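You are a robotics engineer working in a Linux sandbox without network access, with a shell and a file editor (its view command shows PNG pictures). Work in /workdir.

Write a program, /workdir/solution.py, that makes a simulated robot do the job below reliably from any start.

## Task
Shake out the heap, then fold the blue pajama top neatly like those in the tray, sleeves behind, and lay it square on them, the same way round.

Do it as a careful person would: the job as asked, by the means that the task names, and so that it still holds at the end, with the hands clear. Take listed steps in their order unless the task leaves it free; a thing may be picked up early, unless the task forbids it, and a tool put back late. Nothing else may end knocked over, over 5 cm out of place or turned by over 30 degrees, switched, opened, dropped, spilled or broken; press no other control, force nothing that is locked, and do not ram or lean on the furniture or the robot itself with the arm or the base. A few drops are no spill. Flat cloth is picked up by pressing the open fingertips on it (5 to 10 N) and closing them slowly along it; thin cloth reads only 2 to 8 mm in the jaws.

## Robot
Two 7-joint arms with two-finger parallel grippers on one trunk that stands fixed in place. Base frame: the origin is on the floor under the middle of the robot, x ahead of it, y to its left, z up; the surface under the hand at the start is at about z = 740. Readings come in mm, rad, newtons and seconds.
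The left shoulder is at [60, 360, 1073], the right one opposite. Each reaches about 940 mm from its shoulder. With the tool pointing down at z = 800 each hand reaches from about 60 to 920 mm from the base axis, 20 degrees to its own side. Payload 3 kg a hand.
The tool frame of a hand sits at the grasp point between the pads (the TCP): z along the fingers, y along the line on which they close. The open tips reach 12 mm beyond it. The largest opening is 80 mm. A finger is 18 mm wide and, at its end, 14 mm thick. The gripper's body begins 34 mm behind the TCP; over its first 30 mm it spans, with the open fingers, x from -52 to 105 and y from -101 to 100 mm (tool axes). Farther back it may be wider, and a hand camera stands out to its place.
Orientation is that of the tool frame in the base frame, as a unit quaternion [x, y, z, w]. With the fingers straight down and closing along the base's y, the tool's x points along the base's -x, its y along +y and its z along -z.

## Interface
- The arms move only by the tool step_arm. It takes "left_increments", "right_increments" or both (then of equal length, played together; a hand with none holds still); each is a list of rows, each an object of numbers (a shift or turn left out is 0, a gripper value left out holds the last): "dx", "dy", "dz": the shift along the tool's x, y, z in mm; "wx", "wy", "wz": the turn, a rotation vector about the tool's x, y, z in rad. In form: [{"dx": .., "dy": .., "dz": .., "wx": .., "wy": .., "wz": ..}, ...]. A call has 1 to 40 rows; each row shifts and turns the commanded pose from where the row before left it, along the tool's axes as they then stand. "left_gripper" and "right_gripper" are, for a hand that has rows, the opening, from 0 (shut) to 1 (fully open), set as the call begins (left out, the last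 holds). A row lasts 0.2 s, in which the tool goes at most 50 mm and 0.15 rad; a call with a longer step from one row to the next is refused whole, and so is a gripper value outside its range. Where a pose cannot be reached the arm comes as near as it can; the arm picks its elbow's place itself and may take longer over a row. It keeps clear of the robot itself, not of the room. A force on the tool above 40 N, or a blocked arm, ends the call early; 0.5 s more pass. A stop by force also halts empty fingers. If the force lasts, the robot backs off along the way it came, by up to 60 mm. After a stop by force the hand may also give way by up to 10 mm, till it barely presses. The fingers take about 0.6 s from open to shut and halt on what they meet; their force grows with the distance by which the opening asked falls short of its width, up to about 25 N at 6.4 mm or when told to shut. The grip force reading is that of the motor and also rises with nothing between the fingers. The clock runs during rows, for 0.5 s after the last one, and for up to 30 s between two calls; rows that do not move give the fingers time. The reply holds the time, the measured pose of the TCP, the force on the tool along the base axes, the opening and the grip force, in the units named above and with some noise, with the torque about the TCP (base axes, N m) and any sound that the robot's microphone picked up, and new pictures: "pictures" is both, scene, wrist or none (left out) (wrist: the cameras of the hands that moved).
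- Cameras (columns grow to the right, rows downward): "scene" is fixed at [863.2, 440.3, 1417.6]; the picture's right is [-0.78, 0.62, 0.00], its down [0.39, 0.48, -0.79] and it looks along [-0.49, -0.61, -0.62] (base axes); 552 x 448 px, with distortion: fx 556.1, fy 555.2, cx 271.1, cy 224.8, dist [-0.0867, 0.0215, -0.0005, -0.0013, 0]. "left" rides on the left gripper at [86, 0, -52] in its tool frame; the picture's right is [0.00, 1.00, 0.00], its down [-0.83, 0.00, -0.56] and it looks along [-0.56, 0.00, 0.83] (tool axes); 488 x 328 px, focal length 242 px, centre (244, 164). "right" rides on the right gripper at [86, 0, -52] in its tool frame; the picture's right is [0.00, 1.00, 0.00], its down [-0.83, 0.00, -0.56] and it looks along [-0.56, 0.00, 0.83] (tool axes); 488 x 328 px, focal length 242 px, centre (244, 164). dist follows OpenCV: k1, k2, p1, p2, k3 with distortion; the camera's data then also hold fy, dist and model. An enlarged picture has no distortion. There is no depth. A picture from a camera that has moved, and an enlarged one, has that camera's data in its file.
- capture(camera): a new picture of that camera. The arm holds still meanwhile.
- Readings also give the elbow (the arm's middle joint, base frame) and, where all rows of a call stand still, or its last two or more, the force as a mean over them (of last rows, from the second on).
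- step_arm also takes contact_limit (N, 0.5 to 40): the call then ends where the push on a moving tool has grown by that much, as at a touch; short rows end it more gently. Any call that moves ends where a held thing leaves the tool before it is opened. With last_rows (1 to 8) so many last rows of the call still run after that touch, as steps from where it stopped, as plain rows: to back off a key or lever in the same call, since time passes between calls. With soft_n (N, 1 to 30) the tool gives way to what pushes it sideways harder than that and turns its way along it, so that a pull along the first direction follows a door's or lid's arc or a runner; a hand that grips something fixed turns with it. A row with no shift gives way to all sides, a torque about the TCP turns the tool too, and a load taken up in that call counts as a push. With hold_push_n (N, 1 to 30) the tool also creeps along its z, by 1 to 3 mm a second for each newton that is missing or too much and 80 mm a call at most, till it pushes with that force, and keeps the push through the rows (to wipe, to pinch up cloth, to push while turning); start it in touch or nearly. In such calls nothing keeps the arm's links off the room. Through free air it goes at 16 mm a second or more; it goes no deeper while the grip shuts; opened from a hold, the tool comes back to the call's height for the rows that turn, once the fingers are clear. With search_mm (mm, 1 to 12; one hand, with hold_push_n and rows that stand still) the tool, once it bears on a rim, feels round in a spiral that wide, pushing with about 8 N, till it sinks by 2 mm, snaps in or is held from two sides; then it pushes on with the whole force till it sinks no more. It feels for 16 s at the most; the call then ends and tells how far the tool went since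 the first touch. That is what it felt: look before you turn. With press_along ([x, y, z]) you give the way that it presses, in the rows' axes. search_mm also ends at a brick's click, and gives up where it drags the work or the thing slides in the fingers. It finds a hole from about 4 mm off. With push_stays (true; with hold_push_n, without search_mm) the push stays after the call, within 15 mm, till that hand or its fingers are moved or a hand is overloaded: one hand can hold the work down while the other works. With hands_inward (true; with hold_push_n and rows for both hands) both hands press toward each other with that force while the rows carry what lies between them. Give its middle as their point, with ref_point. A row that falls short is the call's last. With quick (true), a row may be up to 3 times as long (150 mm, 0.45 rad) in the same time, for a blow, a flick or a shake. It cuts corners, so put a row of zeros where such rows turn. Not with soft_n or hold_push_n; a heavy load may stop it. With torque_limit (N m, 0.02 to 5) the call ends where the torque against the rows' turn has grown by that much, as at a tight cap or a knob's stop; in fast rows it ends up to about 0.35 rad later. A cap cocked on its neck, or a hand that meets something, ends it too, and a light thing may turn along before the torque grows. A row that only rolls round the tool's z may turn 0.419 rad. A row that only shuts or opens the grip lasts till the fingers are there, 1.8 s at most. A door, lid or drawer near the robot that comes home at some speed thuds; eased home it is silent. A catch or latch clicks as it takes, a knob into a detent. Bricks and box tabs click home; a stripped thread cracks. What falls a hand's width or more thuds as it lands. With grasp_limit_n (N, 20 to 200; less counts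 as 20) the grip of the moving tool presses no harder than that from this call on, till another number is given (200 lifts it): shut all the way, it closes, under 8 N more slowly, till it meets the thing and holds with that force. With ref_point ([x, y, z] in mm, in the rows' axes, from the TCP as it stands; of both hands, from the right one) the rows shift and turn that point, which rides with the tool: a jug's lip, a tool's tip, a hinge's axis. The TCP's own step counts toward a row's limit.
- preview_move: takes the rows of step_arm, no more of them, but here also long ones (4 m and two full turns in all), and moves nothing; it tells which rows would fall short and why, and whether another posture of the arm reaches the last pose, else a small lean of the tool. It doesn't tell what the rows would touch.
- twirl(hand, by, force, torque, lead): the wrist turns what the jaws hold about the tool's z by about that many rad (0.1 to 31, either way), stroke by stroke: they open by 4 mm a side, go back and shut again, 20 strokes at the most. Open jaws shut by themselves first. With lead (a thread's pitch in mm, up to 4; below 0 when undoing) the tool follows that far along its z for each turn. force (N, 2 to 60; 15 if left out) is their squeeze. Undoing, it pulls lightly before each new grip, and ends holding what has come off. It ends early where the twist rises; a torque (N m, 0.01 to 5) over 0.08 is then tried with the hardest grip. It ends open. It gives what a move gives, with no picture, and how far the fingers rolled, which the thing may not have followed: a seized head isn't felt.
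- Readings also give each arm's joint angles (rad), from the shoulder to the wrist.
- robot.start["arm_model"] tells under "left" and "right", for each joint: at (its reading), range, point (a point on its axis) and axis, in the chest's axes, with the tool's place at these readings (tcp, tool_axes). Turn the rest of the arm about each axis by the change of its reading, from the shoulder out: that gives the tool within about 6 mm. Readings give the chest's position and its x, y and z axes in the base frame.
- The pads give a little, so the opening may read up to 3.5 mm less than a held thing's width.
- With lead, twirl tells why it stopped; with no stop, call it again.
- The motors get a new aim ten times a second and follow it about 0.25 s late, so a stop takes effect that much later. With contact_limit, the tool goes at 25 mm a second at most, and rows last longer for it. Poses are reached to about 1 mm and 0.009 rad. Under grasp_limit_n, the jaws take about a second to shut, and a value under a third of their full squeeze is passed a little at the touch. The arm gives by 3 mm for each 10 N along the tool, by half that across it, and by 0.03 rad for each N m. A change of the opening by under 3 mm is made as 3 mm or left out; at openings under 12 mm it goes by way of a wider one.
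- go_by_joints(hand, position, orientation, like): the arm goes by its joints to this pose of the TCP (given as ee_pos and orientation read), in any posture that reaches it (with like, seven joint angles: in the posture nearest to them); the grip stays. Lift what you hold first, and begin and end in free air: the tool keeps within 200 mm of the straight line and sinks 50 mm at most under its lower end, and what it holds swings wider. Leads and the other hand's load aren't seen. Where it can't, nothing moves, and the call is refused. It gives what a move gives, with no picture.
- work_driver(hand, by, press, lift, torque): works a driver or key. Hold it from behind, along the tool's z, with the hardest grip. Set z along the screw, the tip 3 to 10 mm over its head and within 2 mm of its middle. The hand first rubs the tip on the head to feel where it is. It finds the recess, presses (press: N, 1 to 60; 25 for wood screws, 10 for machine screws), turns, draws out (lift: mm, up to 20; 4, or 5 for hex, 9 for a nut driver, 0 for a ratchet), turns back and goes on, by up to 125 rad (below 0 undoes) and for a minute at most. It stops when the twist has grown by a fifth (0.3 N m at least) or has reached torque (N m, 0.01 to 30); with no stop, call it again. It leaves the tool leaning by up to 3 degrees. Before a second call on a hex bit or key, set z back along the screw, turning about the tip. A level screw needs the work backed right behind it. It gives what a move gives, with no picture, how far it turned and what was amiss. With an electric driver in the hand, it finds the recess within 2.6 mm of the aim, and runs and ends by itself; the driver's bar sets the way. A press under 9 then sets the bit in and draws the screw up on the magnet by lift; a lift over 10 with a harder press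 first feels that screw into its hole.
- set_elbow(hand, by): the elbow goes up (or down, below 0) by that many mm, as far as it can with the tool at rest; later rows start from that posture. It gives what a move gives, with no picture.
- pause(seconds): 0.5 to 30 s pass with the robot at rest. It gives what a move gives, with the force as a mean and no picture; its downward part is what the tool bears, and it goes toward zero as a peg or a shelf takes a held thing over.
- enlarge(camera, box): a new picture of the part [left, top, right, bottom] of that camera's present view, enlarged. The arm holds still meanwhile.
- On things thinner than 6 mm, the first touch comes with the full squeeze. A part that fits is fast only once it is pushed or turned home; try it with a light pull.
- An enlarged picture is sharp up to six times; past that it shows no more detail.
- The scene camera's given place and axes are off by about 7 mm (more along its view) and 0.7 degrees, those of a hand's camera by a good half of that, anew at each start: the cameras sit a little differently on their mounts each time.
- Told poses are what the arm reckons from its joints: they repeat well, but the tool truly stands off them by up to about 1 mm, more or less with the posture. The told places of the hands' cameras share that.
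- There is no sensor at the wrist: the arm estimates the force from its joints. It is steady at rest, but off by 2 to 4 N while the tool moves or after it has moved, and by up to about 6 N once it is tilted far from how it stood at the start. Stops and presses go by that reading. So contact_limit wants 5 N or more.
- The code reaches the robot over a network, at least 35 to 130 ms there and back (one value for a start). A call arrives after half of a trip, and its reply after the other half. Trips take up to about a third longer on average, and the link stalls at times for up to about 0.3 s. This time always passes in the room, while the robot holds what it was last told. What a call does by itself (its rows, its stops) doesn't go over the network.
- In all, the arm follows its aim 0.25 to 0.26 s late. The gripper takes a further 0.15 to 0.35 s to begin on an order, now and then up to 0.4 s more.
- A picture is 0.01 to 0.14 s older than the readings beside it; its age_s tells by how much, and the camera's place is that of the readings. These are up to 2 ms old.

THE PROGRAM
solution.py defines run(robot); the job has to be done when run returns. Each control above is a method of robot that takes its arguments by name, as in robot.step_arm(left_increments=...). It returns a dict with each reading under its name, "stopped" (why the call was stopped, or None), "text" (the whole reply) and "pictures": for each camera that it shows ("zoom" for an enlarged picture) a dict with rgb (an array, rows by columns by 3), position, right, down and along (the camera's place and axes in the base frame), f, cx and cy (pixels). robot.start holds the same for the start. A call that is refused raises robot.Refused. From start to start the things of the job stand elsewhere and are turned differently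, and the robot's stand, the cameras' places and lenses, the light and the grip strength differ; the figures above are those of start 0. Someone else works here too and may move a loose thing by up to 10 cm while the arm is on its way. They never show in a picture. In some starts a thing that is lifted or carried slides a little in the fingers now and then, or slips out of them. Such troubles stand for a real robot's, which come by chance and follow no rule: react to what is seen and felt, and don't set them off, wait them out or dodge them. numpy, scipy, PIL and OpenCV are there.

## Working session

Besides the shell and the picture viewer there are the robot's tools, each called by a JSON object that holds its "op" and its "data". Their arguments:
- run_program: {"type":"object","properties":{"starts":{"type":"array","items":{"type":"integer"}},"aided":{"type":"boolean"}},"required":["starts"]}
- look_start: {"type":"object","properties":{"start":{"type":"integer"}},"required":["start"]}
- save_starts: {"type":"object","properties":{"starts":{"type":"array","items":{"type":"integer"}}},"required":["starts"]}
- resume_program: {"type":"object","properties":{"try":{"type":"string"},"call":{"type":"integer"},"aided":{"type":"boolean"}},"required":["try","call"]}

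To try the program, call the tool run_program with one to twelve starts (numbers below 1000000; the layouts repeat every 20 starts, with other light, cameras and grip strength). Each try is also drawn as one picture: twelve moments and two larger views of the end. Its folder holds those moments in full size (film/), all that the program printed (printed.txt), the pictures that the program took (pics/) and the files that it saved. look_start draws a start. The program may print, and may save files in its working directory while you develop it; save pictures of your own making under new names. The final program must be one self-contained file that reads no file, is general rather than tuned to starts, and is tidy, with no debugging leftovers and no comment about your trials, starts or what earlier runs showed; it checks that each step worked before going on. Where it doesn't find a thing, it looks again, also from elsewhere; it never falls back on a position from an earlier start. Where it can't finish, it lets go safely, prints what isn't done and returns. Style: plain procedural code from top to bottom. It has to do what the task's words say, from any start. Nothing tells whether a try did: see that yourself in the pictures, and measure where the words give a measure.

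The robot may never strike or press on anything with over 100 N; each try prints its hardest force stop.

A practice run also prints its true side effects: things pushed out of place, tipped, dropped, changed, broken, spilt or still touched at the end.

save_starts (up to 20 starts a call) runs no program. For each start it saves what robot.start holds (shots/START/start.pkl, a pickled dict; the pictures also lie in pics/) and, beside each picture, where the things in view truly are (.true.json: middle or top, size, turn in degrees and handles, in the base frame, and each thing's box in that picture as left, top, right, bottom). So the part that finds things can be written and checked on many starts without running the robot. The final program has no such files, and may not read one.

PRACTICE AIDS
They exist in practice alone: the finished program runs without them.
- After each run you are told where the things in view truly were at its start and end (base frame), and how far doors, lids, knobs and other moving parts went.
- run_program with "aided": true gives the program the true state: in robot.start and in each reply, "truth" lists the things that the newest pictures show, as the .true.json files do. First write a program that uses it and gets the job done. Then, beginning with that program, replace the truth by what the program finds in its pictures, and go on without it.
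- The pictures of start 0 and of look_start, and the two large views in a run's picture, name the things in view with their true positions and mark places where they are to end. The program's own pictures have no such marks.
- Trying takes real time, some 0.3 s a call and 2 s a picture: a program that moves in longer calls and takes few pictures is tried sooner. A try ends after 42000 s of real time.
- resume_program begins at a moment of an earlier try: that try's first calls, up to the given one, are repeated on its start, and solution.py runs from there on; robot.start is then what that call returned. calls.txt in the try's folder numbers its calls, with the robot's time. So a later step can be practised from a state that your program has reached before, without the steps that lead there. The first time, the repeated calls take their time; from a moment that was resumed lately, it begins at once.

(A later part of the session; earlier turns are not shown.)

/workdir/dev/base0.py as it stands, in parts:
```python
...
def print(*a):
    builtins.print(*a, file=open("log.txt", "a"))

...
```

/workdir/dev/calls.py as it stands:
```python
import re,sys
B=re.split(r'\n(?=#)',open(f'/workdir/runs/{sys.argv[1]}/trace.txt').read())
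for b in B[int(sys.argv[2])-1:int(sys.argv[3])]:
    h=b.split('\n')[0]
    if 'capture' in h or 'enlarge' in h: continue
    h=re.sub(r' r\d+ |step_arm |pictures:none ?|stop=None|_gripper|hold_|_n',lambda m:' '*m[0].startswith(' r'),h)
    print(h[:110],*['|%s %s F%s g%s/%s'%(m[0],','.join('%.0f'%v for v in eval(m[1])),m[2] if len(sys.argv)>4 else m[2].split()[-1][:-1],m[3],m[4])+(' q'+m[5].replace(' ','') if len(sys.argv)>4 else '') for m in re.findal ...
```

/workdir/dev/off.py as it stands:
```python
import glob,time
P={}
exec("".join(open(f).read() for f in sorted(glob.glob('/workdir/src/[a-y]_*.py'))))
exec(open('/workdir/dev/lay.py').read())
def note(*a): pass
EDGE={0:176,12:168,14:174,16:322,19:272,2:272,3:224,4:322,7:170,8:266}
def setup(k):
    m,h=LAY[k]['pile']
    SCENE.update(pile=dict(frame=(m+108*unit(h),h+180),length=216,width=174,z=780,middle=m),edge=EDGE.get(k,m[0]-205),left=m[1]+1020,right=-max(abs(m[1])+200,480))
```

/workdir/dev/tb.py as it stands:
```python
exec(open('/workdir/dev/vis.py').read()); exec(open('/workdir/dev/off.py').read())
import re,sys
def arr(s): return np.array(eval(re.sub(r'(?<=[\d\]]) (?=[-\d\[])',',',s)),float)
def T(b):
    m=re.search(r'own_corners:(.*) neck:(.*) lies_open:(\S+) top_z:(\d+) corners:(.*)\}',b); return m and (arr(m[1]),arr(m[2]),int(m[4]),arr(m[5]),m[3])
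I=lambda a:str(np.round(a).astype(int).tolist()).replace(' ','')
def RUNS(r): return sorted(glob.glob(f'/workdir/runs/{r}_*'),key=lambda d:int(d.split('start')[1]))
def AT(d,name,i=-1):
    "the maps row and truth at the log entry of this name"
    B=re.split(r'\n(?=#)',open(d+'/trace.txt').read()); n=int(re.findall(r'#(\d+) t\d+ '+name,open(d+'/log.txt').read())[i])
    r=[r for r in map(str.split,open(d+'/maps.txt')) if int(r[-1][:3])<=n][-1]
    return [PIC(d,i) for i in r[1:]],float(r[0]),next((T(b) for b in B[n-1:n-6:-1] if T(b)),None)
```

View /tmp/m.png

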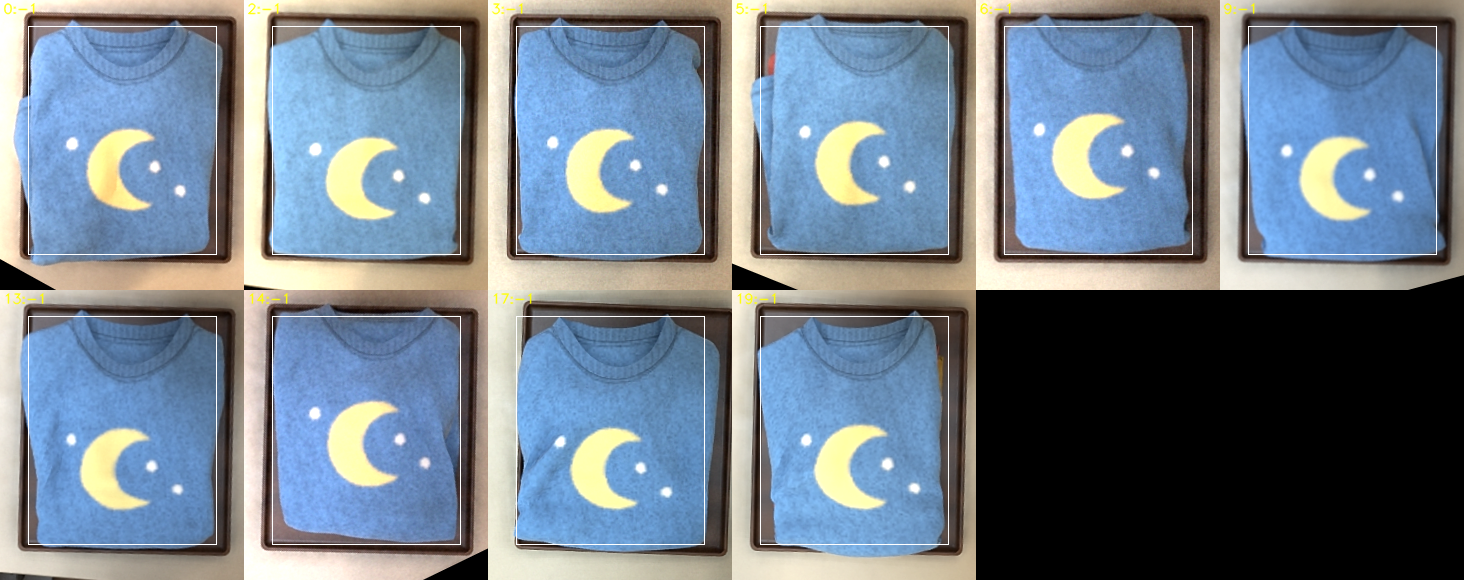

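View /tmp/k.png

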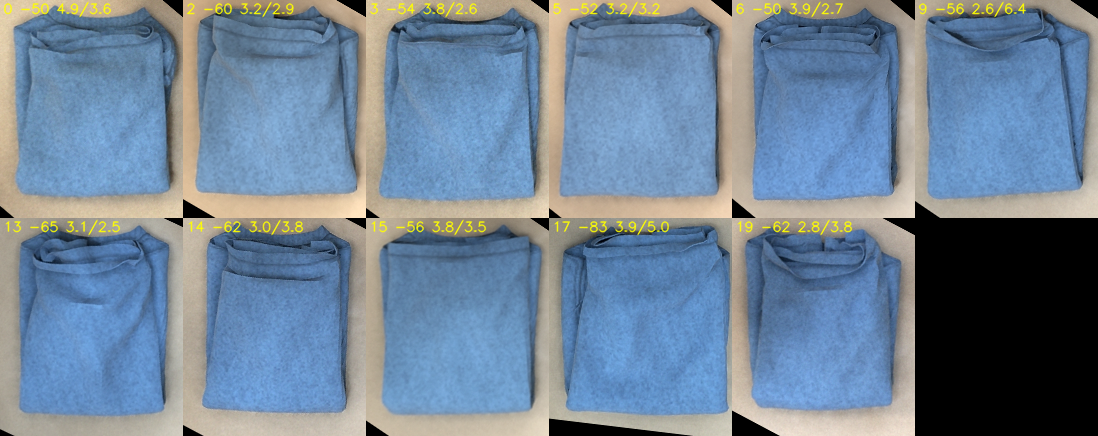

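```bash
cd /workdir/runs; cat ../dev/rv.py; cat ../dev/story.py | head -30; python3 ../dev/story.py 018 | cut -c1-900; wc -l 018_start5/maps.txt
```

```text
# rv.py cellpx cols dirs... : one row of mapped views per run
exec(open('/workdir/dev/vis.py').read())
import os
w,cols=int(sys.argv[1]),int(sys.argv[2]); ims=[];labs=[]
for d in sys.argv[3:]:
    sl=slice(None)
    if '@' in d: d,t=d.split('@'); sl=eval('np.s_[%s]'%t)
    if not os.path.exists(d+'/maps.txt'): continue
    rows=[l.split() for l in open(d+'/maps.txt')]
    rows=[r for i,r in enumerate(rows) if r[1].endswith('z') or i+1==len(rows) or not rows[i+1][1].endswith('z')][sl]
    for r in rows:
        pics=[PIC(d,i) for i in r[1:]]; z=float(r[0]); c=map_cloth(pics,z)
        if c is None: continue
        size=int(max(75,np.ptp(c['border'],axis=0).max()/4+12))
        ims.append(draw(pics,c,None,z,size=size)); labs.append(d.split('start')[1]+':'+r[1])
    if len(rows)>4:
        while len(ims)%cols: ims.append(np.zeros((10,10,3),np.uint8)); labs.append('')
cv2.imwrite('/tmp/m.png',mont(ims,cols,w,labs))
exec(open('/workdir/dev/tb.py').read())
for d in RUNS(sys.argv[1]):
    o=d.split('start')[1]+':'
    for l in open(d+'/log.txt'):
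        n=l.split()[0]
        if m:=re.search(r' state \[\[.*?\] (\S+)\] (\d+) (\d+) (\S+) (\S+) (\S+) (\d) (\d) (\d)',l): o+=' [%s %dk%s %d%d%d]'%(n,int(m[2])/1000,'F'*(int(m[3])>1200),*[min(9,float(x)*10) for x in m.groups()[3:6]])
        elif ' spread ' in l: o+='S'
        elif m:=re.search(r'(MISHAP|EXC|PRINT The job) (.*)',l): o+=' !%s %s!'%(n,m[2][:70])
        elif 'FAULT' in l: o+=' FAULT'
        elif ' miss ' in l: o+=' miss'
        elif m:=re.search(r' (strip|packet) .*length:(\d+) width:(\d+) excess:(\S+)',l): o+=' %sx%s/%.0f'%(m[2],m[3],float(m[4]))
        elif m:=re.search(r' final .*length:(\d+) width:(\d+) excess:(\S+).*off (.*)',l): o+=' =%sx%s/%.0f%s'%(m[1],m[2],float(m[3]),I(arr(m[4])))
        elif m:=re.search(r' plan (\S+)',l): o+=' noplan'*(float(m[1])>=9)
    print(o)
0: [#13 27k 002] FAULT !#23 the cloth slipped out of the fingers! [#46 47k 002] [#65 109k 990]S [#82 131k 989] 434x169/10 215x176/9 =235x187/13[-4,16,13,2] =239x191/10[4,16,8,7]
2: [#13 28k 002] FAULT !#25 the cloth slipped out of the fingers! [#48 42kF 341] [#67 99k 990]S [#84 141k 999] 441x171/13 209x181/5 =235x186/7[2,7,11,10] =239x184/10[9,6,7,8]
3: [#13 29k 330] [#31 92k 980]S FAULT !#41 the cloth slipped out of the fingers! [#65 46k 254] [#84 101kF 049] [#103 112k 990]S [#120 138k 999] 436x173/5 219x176/5 =242x182/4[7,2,11,2] =246x181/6[11,4,9,2]
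5: [#13 26k 002] [#31 87k 980]S FAULT !#43 the cloth slipped out of the fingers! [#66 57k 137] [#85 78k 952]S [#102 119k 849]S [#120 123k 859]S [#138 125k 849] [#159 104k 957] [#176 45k 008] [#193 45k 007] [#212 70k 830] !#228 the top would not lie flat! [#245 53k 204] [#264 50k 830] [#284 103kF 434] [#301 45k 006] [#318 42k 007] [#339 76kF 029] [#357 101k 980]S [#375 132k 989] 441x167/3 218x170/4 =236x188/9[6,10,4,9] =235x189/9[7,10,3,9]
6: [#13 28k 420] [#31 87k 990]S !#38 stopped in row 3 (right hand): the held thing left the tool; the comma! [#55 83k 980]S [#72 134k 979] 431x163/7 211x167/3 =239x171/5[8,-8,10,14] =245x168/6[17,-3,4,-4] =244x168/5[17,-3,4,-5] =240x167/7[15,-4,2,-4]
9: [#13 27k 002] [#31 92k 980]S [#48 137k 999] FAULT !#58 the cloth slipped out of the fingers! [#75 118k 759] [#93 80k 019] [#115 110kF 970] noplanS [#132 39k 009] [#149 50k 009] [#170 116k 990]S [#187 138k 999] 438x170/16 208x183/5 =233x193/7[-8,11,14,8] =243x191/9[9,10,9,9]
11: [#13 28k 430] [#31 88k 980]S [#48 133k 989] FAULT !#72 the cloth slipped out of the fingers! [#95 75k 654] [#114 69k 027] [#135 86kF 960]S [#152 100k 552] [#169 47k 006] [#186 41k 054] !#190 stopped in row 5 (right hand): the force on the tool passed its limit ! [#208 41k 242] [#227 73k 034] [#248 76k 025] [#265 53kF 253] [#283 44k 008] [#301 66k 760]S [#318 93kF 236] [#341 123k 996]S [#358 122kF 858]S !#370 the top would not lie flat! !#374 is not done: the top would not lie flat.!
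13: [#13 29k 002] [#31 92k 980]S [#48 136k 999] 438x166/8 215x175/3 =234x173/9[0,4,10,-2] =236x170/9[8,-1,7,2] !#138 the top on the pile is not folded neatly! [#164 39kF 650] [#181 49k 009] [#198 47k 550] [#217 94k 049] [#236 110k 990]S [#253 138k 999] 438x165/10 220x173/3 =237x188/12[1,13,9,10] =241x183/14[9,9,6,13]
14: [#13 28k 330] [#31 88k 990]S [#48 133k 999] 427x164/3 FAULT !#87 the cloth slipped out of the fingers! [#105 34k 630] [#122 38kF 820] [#139 46k 008] [#157 83k 158] [#178 100k 990]S [#195 136kF 999]S [#213 140k 999] 436x158/6 214x163/6 =245x180/7[14,-9,10,16] =247x184/5[18,2,5,4] =241x184/5[16,1,2,4] =243x184/6[18,1,1,5]
15: [#13 28k 330] [#33 93k 990]S [#50 137k 999] 437x165/15 212x173/8 FAULT !#116 the cloth slipped out of the fingers! [#139 33k 640] [#157 21k 003] [#174 42k 930] [#197 36k 152] !#201 stopped in row 5 (left hand): the force on the tool passed its limit a! [#224 38k 152] [#241 45kF 840] [#258 46k 007] !#262 stopped in row 5 (left hand): the force on the tool passed its limit a! !#266 is not done: stopped in row 5 (left hand): the force on the tool passe!
17: [#13 28k 002] [#31 90k 990]S miss [#53 140k 999] 433x166/15 209x173/11 FAULT !#121 the cloth slipped out of the fingers! [#144 35kF 006] [#162 46k 009] [#179 65k 344] [#197 80k 049] [#216 88k 990]S [#236 120kF 990] noplanS [#253 39k 009] [#270 52k 245] [#290 82k 049] !#308 the top would not lie flat! [#331 110kF 762] [#348 30k 930] [#365 32k 005] [#386 63k 016] [#404 106k 990]S [#421 140kF 999]S [#438 139k 999] 434x170/21 205x187/10 =228x190/6[-11,19,14,-8] =238x193/6[3,11,10,7]
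19: [#13 29k 540] [#31 93k 990]S [#48 138k 999] 439x160/10 213x171/6 =216x183/7[-16,13,11,-2] =222x177/10[6,3,-7,6] !#135 the top on the pile is not folded neatly! [#148 38kF 730] [#166 35k 006] [#183 51k 154] [#202 57kF 950] [#222 105k 980]S [#240 134k 999] 433x154/13 206x168/6 =235x173/10[-1,11,15,-8] =242x170/8[4,3,12,-7]
52 018_start5/maps.txt
```

```bash
cd /workdir/runs; python3 ../dev/rv.py 300 4 018_start5@3:7 018_start17@-8:-4 018_start9@-7:-3 018_start15@2:6
```

```text
(no output)
```

View /tmp/m.png

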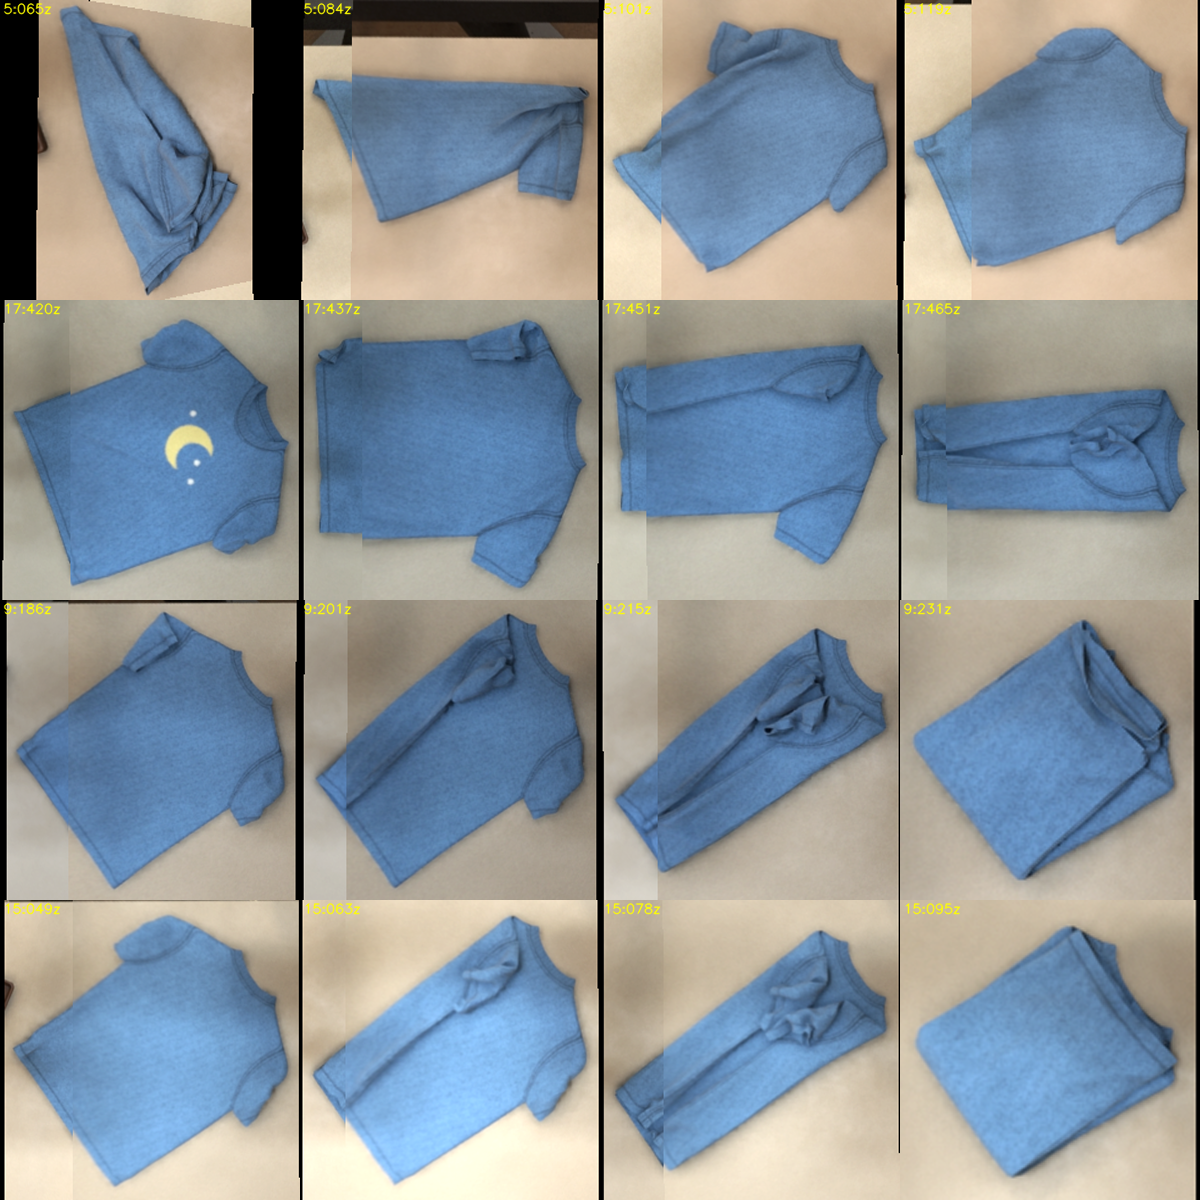

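```bash
cd /workdir/runs; cat ../dev/tru.py; for r in 016 017 018; do python3 ../dev/tru.py $r; done; ls 018_start0 | grep -v '^p[0-9]'; tail -5 018_start0/printed.txt | cut -c1-600; cat ../dev/endshots.py
```

```text
# tru.py run : true hem corners on the table, hanging and at the end; true final box in the pile's frame
exec(open('/workdir/dev/off.py').read())
import re,sys
def arr(s): return np.array(eval(re.sub(r'(?<=[\d\]]) (?=[-\d\[])',',',s)),float)
for d in sorted(glob.glob(f'/workdir/runs/{sys.argv[1]}_*'),key=lambda d:int(d.split('start')[1])):
    k=int(d.split('start')[1]); B=re.split(r'\n(?=#)',open(d+'/trace.txt').read()); log=open(d+'/log.txt').read(); o='%d %s'%(k,(re.search(r'tag:([^ }]*)',log) or '  ')[1])
    def T(b):
        m=re.search(r'own_corners:(.*) neck:(.*) lies.*top_z:(\d+) corners:(.*)\}',b); return m and (arr(m[1]),arr(m[2]),int(m[3]),arr(m[4]))
    m=re.findall(r'#(\d+) t\d+ packet \{frame:\[(\[.*?\]) (\S+)\].*length:(\d+) width:(\d+)',log)
    if m:
        m=m[-1]; f=(arr(m[1]),float(m[2])); t=T(B[int(m[0])-1]) or T(B[int(m[0])-3]); o+=' pk%sx%sx%d hem%s'%(m[3],m[4],t[2]-740,to_frame(f,t[0][:2,:2]).round().astype(int).tolist())
    for b in [b for b in B if 'pictures:wrist' in b and T(b)][-1:]:
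        l,r=[np.array(eval(x)) for x in re.findall(r'^\s+[lr] (\[.*?\]) F',b,re.M)]; f=((l+r)[:2]/2,heading(l-r)-90); t=T(b); p=np.vstack([t[0][:2],t[1]])
        o+=' hang%s'%np.c_[to_frame(f,p[:,:2]),l[2]-p[:,2]].round().astype(int).tolist()
    if 'final' in log:
        t=[T(b) for b in B if T(b)][-1]; mm,h=LAY[k%20]['pile']; f=(mm,h+180); c=to_frame(f,t[3][:,:2]); s=np.sort(c,0)
        o+=' END u%d,%d v%d,%d h%d neck%d hemv%s'%(-s[:2,0].mean()-114.5,s[2:,0].mean()-114.5,-s[:2,1].mean()-94.5,s[2:,1].mean()-94.5,t[2]-787,to_frame(f,t[1][:2])[1],to_frame(f,t[0][:2,:2])[:,1].round().astype(int).tolist())
    print(o.replace(', ',','))
0 48/0/3.5 pk224x176x40 hem[[40,-3],[34,-20]] hang[[-25,55,186],[-16,-36,187],[21,4,225]] END u-19,3 v0,-11 h36 neck-9 hemv[-59,32]
2 48/1/3.5 pk222x185x42 hem[[24,10],[25,-25]] hang[[-15,45,199],[-10,-43,199],[19,-15,218]] END u-20,-2 v-6,-6 h38 neck6 hemv[-52,45]
3 48/2/3.5 pk221x185x37 hem[[31,6],[25,-15]] hang[[-7,49,198],[-8,-41,199],[16,-15,220]] END u-20,-4 v-9,5 h35 neck18 hemv[-60,37]
4 50/2/3.5 pk220x165x44 hem[[38,-7],[22,-23]] hang[[-3,7,182],[-6,-47,187],[27,-17,208]] END u-26,-10 v-13,-2 h46 neck15 hemv[-20,53]
5 48/0/6 pk230x168x42 hem[[43,-7],[51,-42]] hang[[-17,38,196],[-17,-40,183],[20,10,229]] END u-12,0 v-2,-15 h35 neck-4 hemv[-34,44]
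6 48/1/6 pk211x182x38 hem[[18,1],[21,-23]] hang[[-11,32,194],[-18,-35,186],[21,-10,215]] END u-22,-6 v-5,-5 h41 neck-9 hemv[-51,27]
9 48/2/6 pk216x178x37 hem[[33,14],[30,-15]] hang[[-8,33,186],[-13,-35,184],[18,-16,215]] END u-24,-6 v-8,4 h41 neck14 hemv[-42,33]
11 50/0/3.5 pk227x173x43 hem[[43,2],[44,-15]] hang[[-24,29,194],[-23,-35,179],[8,-1,237]] END u-3,0 v-12,-9 h35 neck4 hemv[-29,45]
12 50/0/6 pk211x181x38 hem[[20,10],[12,-24]] hang[[-21,52,190],[-12,-38,195],[13,-18,211]] END u-28,-5 v-6,-3 h40 neck6 hemv[-64,42]
14 50/1/3.5 pk221x185x34 hem[[36,1],[26,-37]] hang[[-9,7,176],[-18,-61,179],[-1,-5,212]] END u-18,-2 v-6,-1 h37 neck1 hemv[-20,62]
17 50/1/6 pk211x176x39 hem[[14,9],[17,-29]] hang[[-21,35,194],[-13,-43,187],[10,5,210]] END u-23,-3 v5,-20 h40 neck-11 hemv[-38,44]
19 50/2/6 pk224x175x58 hem[[62,18],[61,-62]] hang[[-19,49,165],[-21,-66,185],[11,6,219]] END u-28,12 v-8,-15 h38 neck-12 hemv[-47,73]
1 h15/32/0,r8,t0 pk212x165x52 hem[[21,-1],[5,-27]] hang[[-18,64,194],[-20,-48,203],[12,-3,220]] END u-19,-6 v-8,-4 h40 neck5 hemv[-65,54]
4 h26/32/0,r32,t0 pk213x165x51 hem[[25,-4],[44,-72]] hang[[4,36,198],[-23,-72,198],[25,-17,207]] END u-11,-11 v-7,-16 h45 neck6 hemv[-54,86]
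7 h15/32/6,r22,t0 pk220x185x39 hem[[28,-9],[53,-57]] hang[[-7,27,198],[-2,-33,186],[24,-6,220]] END u-9,-11 v1,-10 h51 neck-7 hemv[-43,25]
8 h10/44/5,r8,t0 pk214x171x43 hem[[6,16],[22,-27]] hang[[-13,22,196],[-10,-33,196],[32,-17,208]] END u-6,-17 v-14,-1 h40 neck8 hemv[-39,15]
10 h15/32/6,r32,t0 pk210x167x46 hem[[18,1],[15,-11]] hang[[-4,15,189],[-15,-44,188],[28,-8,208]] END u-20,-5 v-7,-14 h39 neck2 hemv[-21,45]
12 h10/44/5,r22,t8 pk211x178x37 hem[[18,-3],[14,-28]] hang[[-17,32,191],[-13,-31,193],[14,-17,204]] END u-19,-7 v-7,-3 h40 neck14 hemv[-37,43]
13 h15/32/6,r8,t8 pk217x170x43 hem[[21,3],[17,-19]] hang[[-8,27,200],[-24,-60,204],[33,-2,208]] END u-15,-8 v-9,-11 h38 neck3 hemv[-38,77]
15 h15/32/0,r22,t0 pk212x174x44 hem[[20,1],[8,-20]] hang[[-8,10,198],[-16,-62,201],[17,9,216]] END u-9,-11 v-11,-3 h33 neck2 hemv[0,71]
16 h26/32/0,r8,t8 pk209x174x53 hem[[28,7],[57,-29]] hang[[-13,38,196],[0,-37,202],[22,-26,200]] END u-27,-9 v-9,-2 h41 neck8 hemv[-51,34]
17 h15/32/0,r32,t8 pk208x180x43 hem[[21,11],[3,1]] hang[[-18,53,192],[-12,-23,207],[9,8,206]] END u-22,-10 v-2,-9 h50 neck7 hemv[-57,29]
18 h10/44/5,r32,t8 pk204x166x43 hem[[15,38],[6,2]] hang[[-16,55,197],[-13,-18,197],[15,-11,205]] END u-14,-12 v-15,-9 h36 neck8 hemv[-49,17]
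19 h26/32/0,r22,t8 pk208x173x51 hem[[23,-21],[15,-61]] hang[[-19,36,196],[-12,-57,195],[14,-3,201]] END u-22,-1 v-9,-4 h42 neck6 hemv[-30,58]
0 shake1 pk215x176x39 hem[[22,20],[23,-6]] hang[[-24,78,188],[-12,-26,202],[24,-2,218]] END u-16,-3 v-9,-3 h42 neck0 hemv[-75,28]
2 shake2 pk209x181x41 hem[[23,10],[6,-10]] hang[[-17,28,197],[-9,-54,205],[20,-20,215]] END u-18,-9 v-2,-2 h35 neck14 hemv[-36,58]
3 sprea1 pk219x176x39 hem[[20,11],[40,-34]] hang[[-7,24,198],[-9,-48,196],[24,6,213]] END u-12,-4 v-8,-6 h36 neck1 hemv[-29,53]
5 sprea2 pk218x170x36 hem[[21,7],[23,-19]] hang[[-12,51,205],[-5,-35,196],[16,-7,226]] END u-2,-13 v-14,-4 h37 neck14 hemv[-54,53]
6 sprea1 pk211x167x41 hem[[21,-2],[22,-29]] hang[[-11,12,192],[-12,-37,189],[20,-13,215]] END u2,-19 v-12,-9 h41 neck0 hemv[-23,35]
9 turn_1 pk208x183x37 hem[[7,-18],[19,-44]] hang[[2,29,211],[1,-30,191],[27,-9,202]] END u-19,-10 v-7,0 h47 neck3 hemv[-48,40]
11 turn_2
13 NoneNone pk220x173x47 hem[[29,6],[27,-22]] hang[[-9,39,207],[-16,-51,200],[22,-5,222]] END u-19,-7 v-6,0 h37 neck12 hemv[-53,58]
14 turn_3 pk214x163x43 hem[[32,73],[23,11]] hang[[16,58,198],[-16,-31,196],[40,-1,215]] END u1,-17 v-10,-6 h38 neck12 hemv[-56,40]
15 lay_o2 pk212x173x40 hem[[16,30],[21,-5]]
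17 lay_o1 pk205x187x42 hem[[3,25],[19,-27]] hang[[-11,54,203],[-24,-45,195],[5,14,206]] END u-26,-11 v-5,0 h43 neck2 hemv[-51,54]
19 NoneNone pk206x168x40 hem[[14,22],[14,-16]] hang[[-21,57,194],[-28,-15,184],[10,-4,203]] END u-20,-10 v-9,-13 h46 neck9 hemv[-57,14]
calls.txt
film.png
log.txt
maps.txt
printed.txt
solution.py
trace.txt
_las = look_at_stack
def look_at_stack(robot):
    r = _las(robot)
    pile = SCENE["pile"]; box = at_height(to_base((pile["middle"], pile["frame"][1]), [[u, v] for u in (-150, 150) for v in (-125, 125)]), 800)
    note("shots a", close_up(robot, "right", picture_over(robot, pile["middle"] + [10, 0], 1080), box)["id"])
    return r
```

```bash
cd /workdir/runs; python3 ../dev/calls.py 018_start3 14 22 v | cut -c1-420; echo; python3 ../dev/calls.py 018_start3 175 184 v | cut -c1-420; python3 - <<'E'
import re,glob
# z at which crumpled pinches touched
import numpy as np
zs=[]
for d in glob.glob('/workdir/runs/018_*'):
    B=re.split(r'\n(?=#)',open(d+'/trace.txt').read())
    for b in B:
        if 'hold_push_n' in b and ('0.62' in b.split('\n')[0] or '0.55' in b.split('\n')[0]):
            for m in re.finditer(r'^\s+[lr] \[(.*?)\] F\[(.*?)\]',b,re.M):
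                z=float(m[1].split(',')[2]); f=float(m[2].split()[2])
                if z<800: zs.append((z,f))
zs=np.array(zs); print(len(zs),np.percentile(zs[:,0],[0,10,50,90,100]),np.percentile(zs[:,1],[0,10,50,90,100]))
E
```

```text
#14 t16.5 9 {left:0.62 right:0.62}  |l 647,13,872 F[1.90 -0.80 1.10] g49.9/0.0 q[0.4,0.6,0.2,1.8,0.0,0.7,-0.9] |r 709,-194,873 F[-0.20 -0.50 -0.80] g49.9/0.0 q[0.1,0.6,0.1,1.7,-0.0,0.8,-1.6]
#17 t18.5 5 {}  |l 650,4,758 F[2.50 0.30 -0.50] g49.9/0.1 q[0.4,0.9,0.1,1.7,0.0,0.5,-0.9] |r 708,-189,758 F[0.60 0.50 -0.50] g49.9/0.1 q[0.1,0.8,0.1,1.7,-0.1,0.6,-1.5]
#18 t19.5 2 {push:7 left:0.62 right:0.62}  |l 650,4,756 F[-0.70 -0.20 5] g50.2/0.5 q[0.4,0.9,0.1,1.7,0.0,0.5,-0.9] |r 709,-189,754 F[-1.30 0.30 7] g49.9/0.0 q[0.1,0.8,0.1,1.7,-0.1,0.6,-1.5]
#19 t22.6 1 {push:7 left:0 right:0}  |l 651,3,756 F[-1.00 0.50 7] g4.8/43.1 q[0.4,0.9,0.1,1.7,0.0,0.5,-0.9] |r 710,-188,754 F[1.60 0.30 7] g4.5/42.6 q[0.1,0.8,0.1,1.7,-0.1,0.6,-1.5]
#20 t25.6 12 {left:0 right:0}  |l 560,96,1115 F[0.20 -1.00 0.10] g4.5/42.8 q[0.3,0.0,0.2,1.9,-0.0,1.2,-1.1] |r 560,-94,1117 F[0.20 0.30 -0.10] g4.5/42.7 q[0.2,0.0,0.2,1.9,-0.0,1.2,-1.1]
#21 t31.6 19 {contact_limit:5} stop=stopped in row 14 (right hand): the force on the tool changed by as much a |l 560,217,1119 F[-0.80 -4 -1.60] g4.5/42.8 q[0.2,-0.1,0.1,2.1,0.0,1.2,-1.3] |r 560,-218,1120 F[0.10 3 -0.20] g4.5/42.8 q[0.1,-0.1,0.1,2.1,0.0,1.2,-1.3] stopped in row 14 (right hand): the force on the tool changed by as much as was asked; the
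#22 t32.3 1 {left:0 right:0}  |l 560,214,1120 F[0.60 -1.30 -1.40] g4.5/42.9 q[0.2,-0.1,0.1,2.1,0.0,1.2,-1.3] |r 560,-214,1120 F[0.20 2.50 0.60] g4.5/42.8 q[0.1,-0.1,0.1,2.1,0.0,1.2,-1.3]

#176 t282.6 9 {left:0.60 right:0.60}  |l 596,113,870 F[0.60 0.40 -1.70] g48.0/0.1 q[0.1,0.5,0.3,1.9,0.1,0.9,-2.2] |r 454,8,870 F[-0.10 0.10 0.20] g48.0/0.0 q[0.9,0.3,-0.1,2.5,-0.0,0.1,0.1]
#179 t284.2 4 {}  |l 577,99,764 F[-0.60 -0.50 4] g48.0/0.3 q[0.1,0.7,0.3,1.9,0.1,0.7,-2.2] |r 467,20,763 F[-0.50 0.60 1.50] g48.0/0.1 q[0.8,0.6,-0.0,2.3,0.0,-0.1,0.1]
#180 t285.2 2 {push:7 left:0.60 right:0.60}  |l 577,99,763 F[0.10 0.50 6] g48.0/0.2 q[0.1,0.7,0.3,1.9,0.1,0.7,-2.2] |r 468,20,761 F[-0.40 -0.10 4] g48.0/0.0 q[0.8,0.6,-0.0,2.3,0.0,-0.1,0.1]
#181 t286.9 1 {push:7 left:0 right:0}  |l 577,99,763 F[-2.10 0.60 8] g5.4/43.4 q[0.1,0.7,0.3,1.9,0.1,0.7,-2.2] |r 468,21,761 F[-0.60 1.50 7] g5.8/43.2 q[0.8,0.6,-0.0,2.3,0.0,-0.1,0.1]
#182 t290.3 14 {left:0 right:0}  |l 497,218,1059 F[-0.50 -2.40 -1.00] g5.1/42.8 q[-0.3,-0.2,0.5,2.3,0.5,1.2,-2.7] |r 384,132,1059 F[1.70 1.60 -1.90] g5.4/43.6 q[0.9,0.0,0.1,2.1,-0.1,0.8,0.4]
#183 t291.9 5 {left:0 right:0}  |l 510,102,1063 F[0.20 -2.60 -0.60] g5.1/43.0 q[-0.2,-0.1,0.6,2.2,0.5,1.0,-2.2] |r 414,-4,1065 F[1.40 2.80 0] g5.4/43.3 q[0.8,-0.2,-0.1,2.4,0.0,0.7,-0.1]
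#184 t293.4 5 {left:0 right:0}  |l 521,-14,1063 F[0.10 -0.60 1.30] g5.1/42.6 q[-0.1,0.1,0.7,2.1,0.4,0.8,-1.8] |r 449,-135,1062 F[1.10 2.10 0.60] g5.4/42.8 q[0.8,-0.4,-0.3,2.6,0.1,0.8,-0.6]
198 [752.9  754.37 756.2  758.5  799.9 ] [-1.1  2.5  6.   8.  13. ]
```

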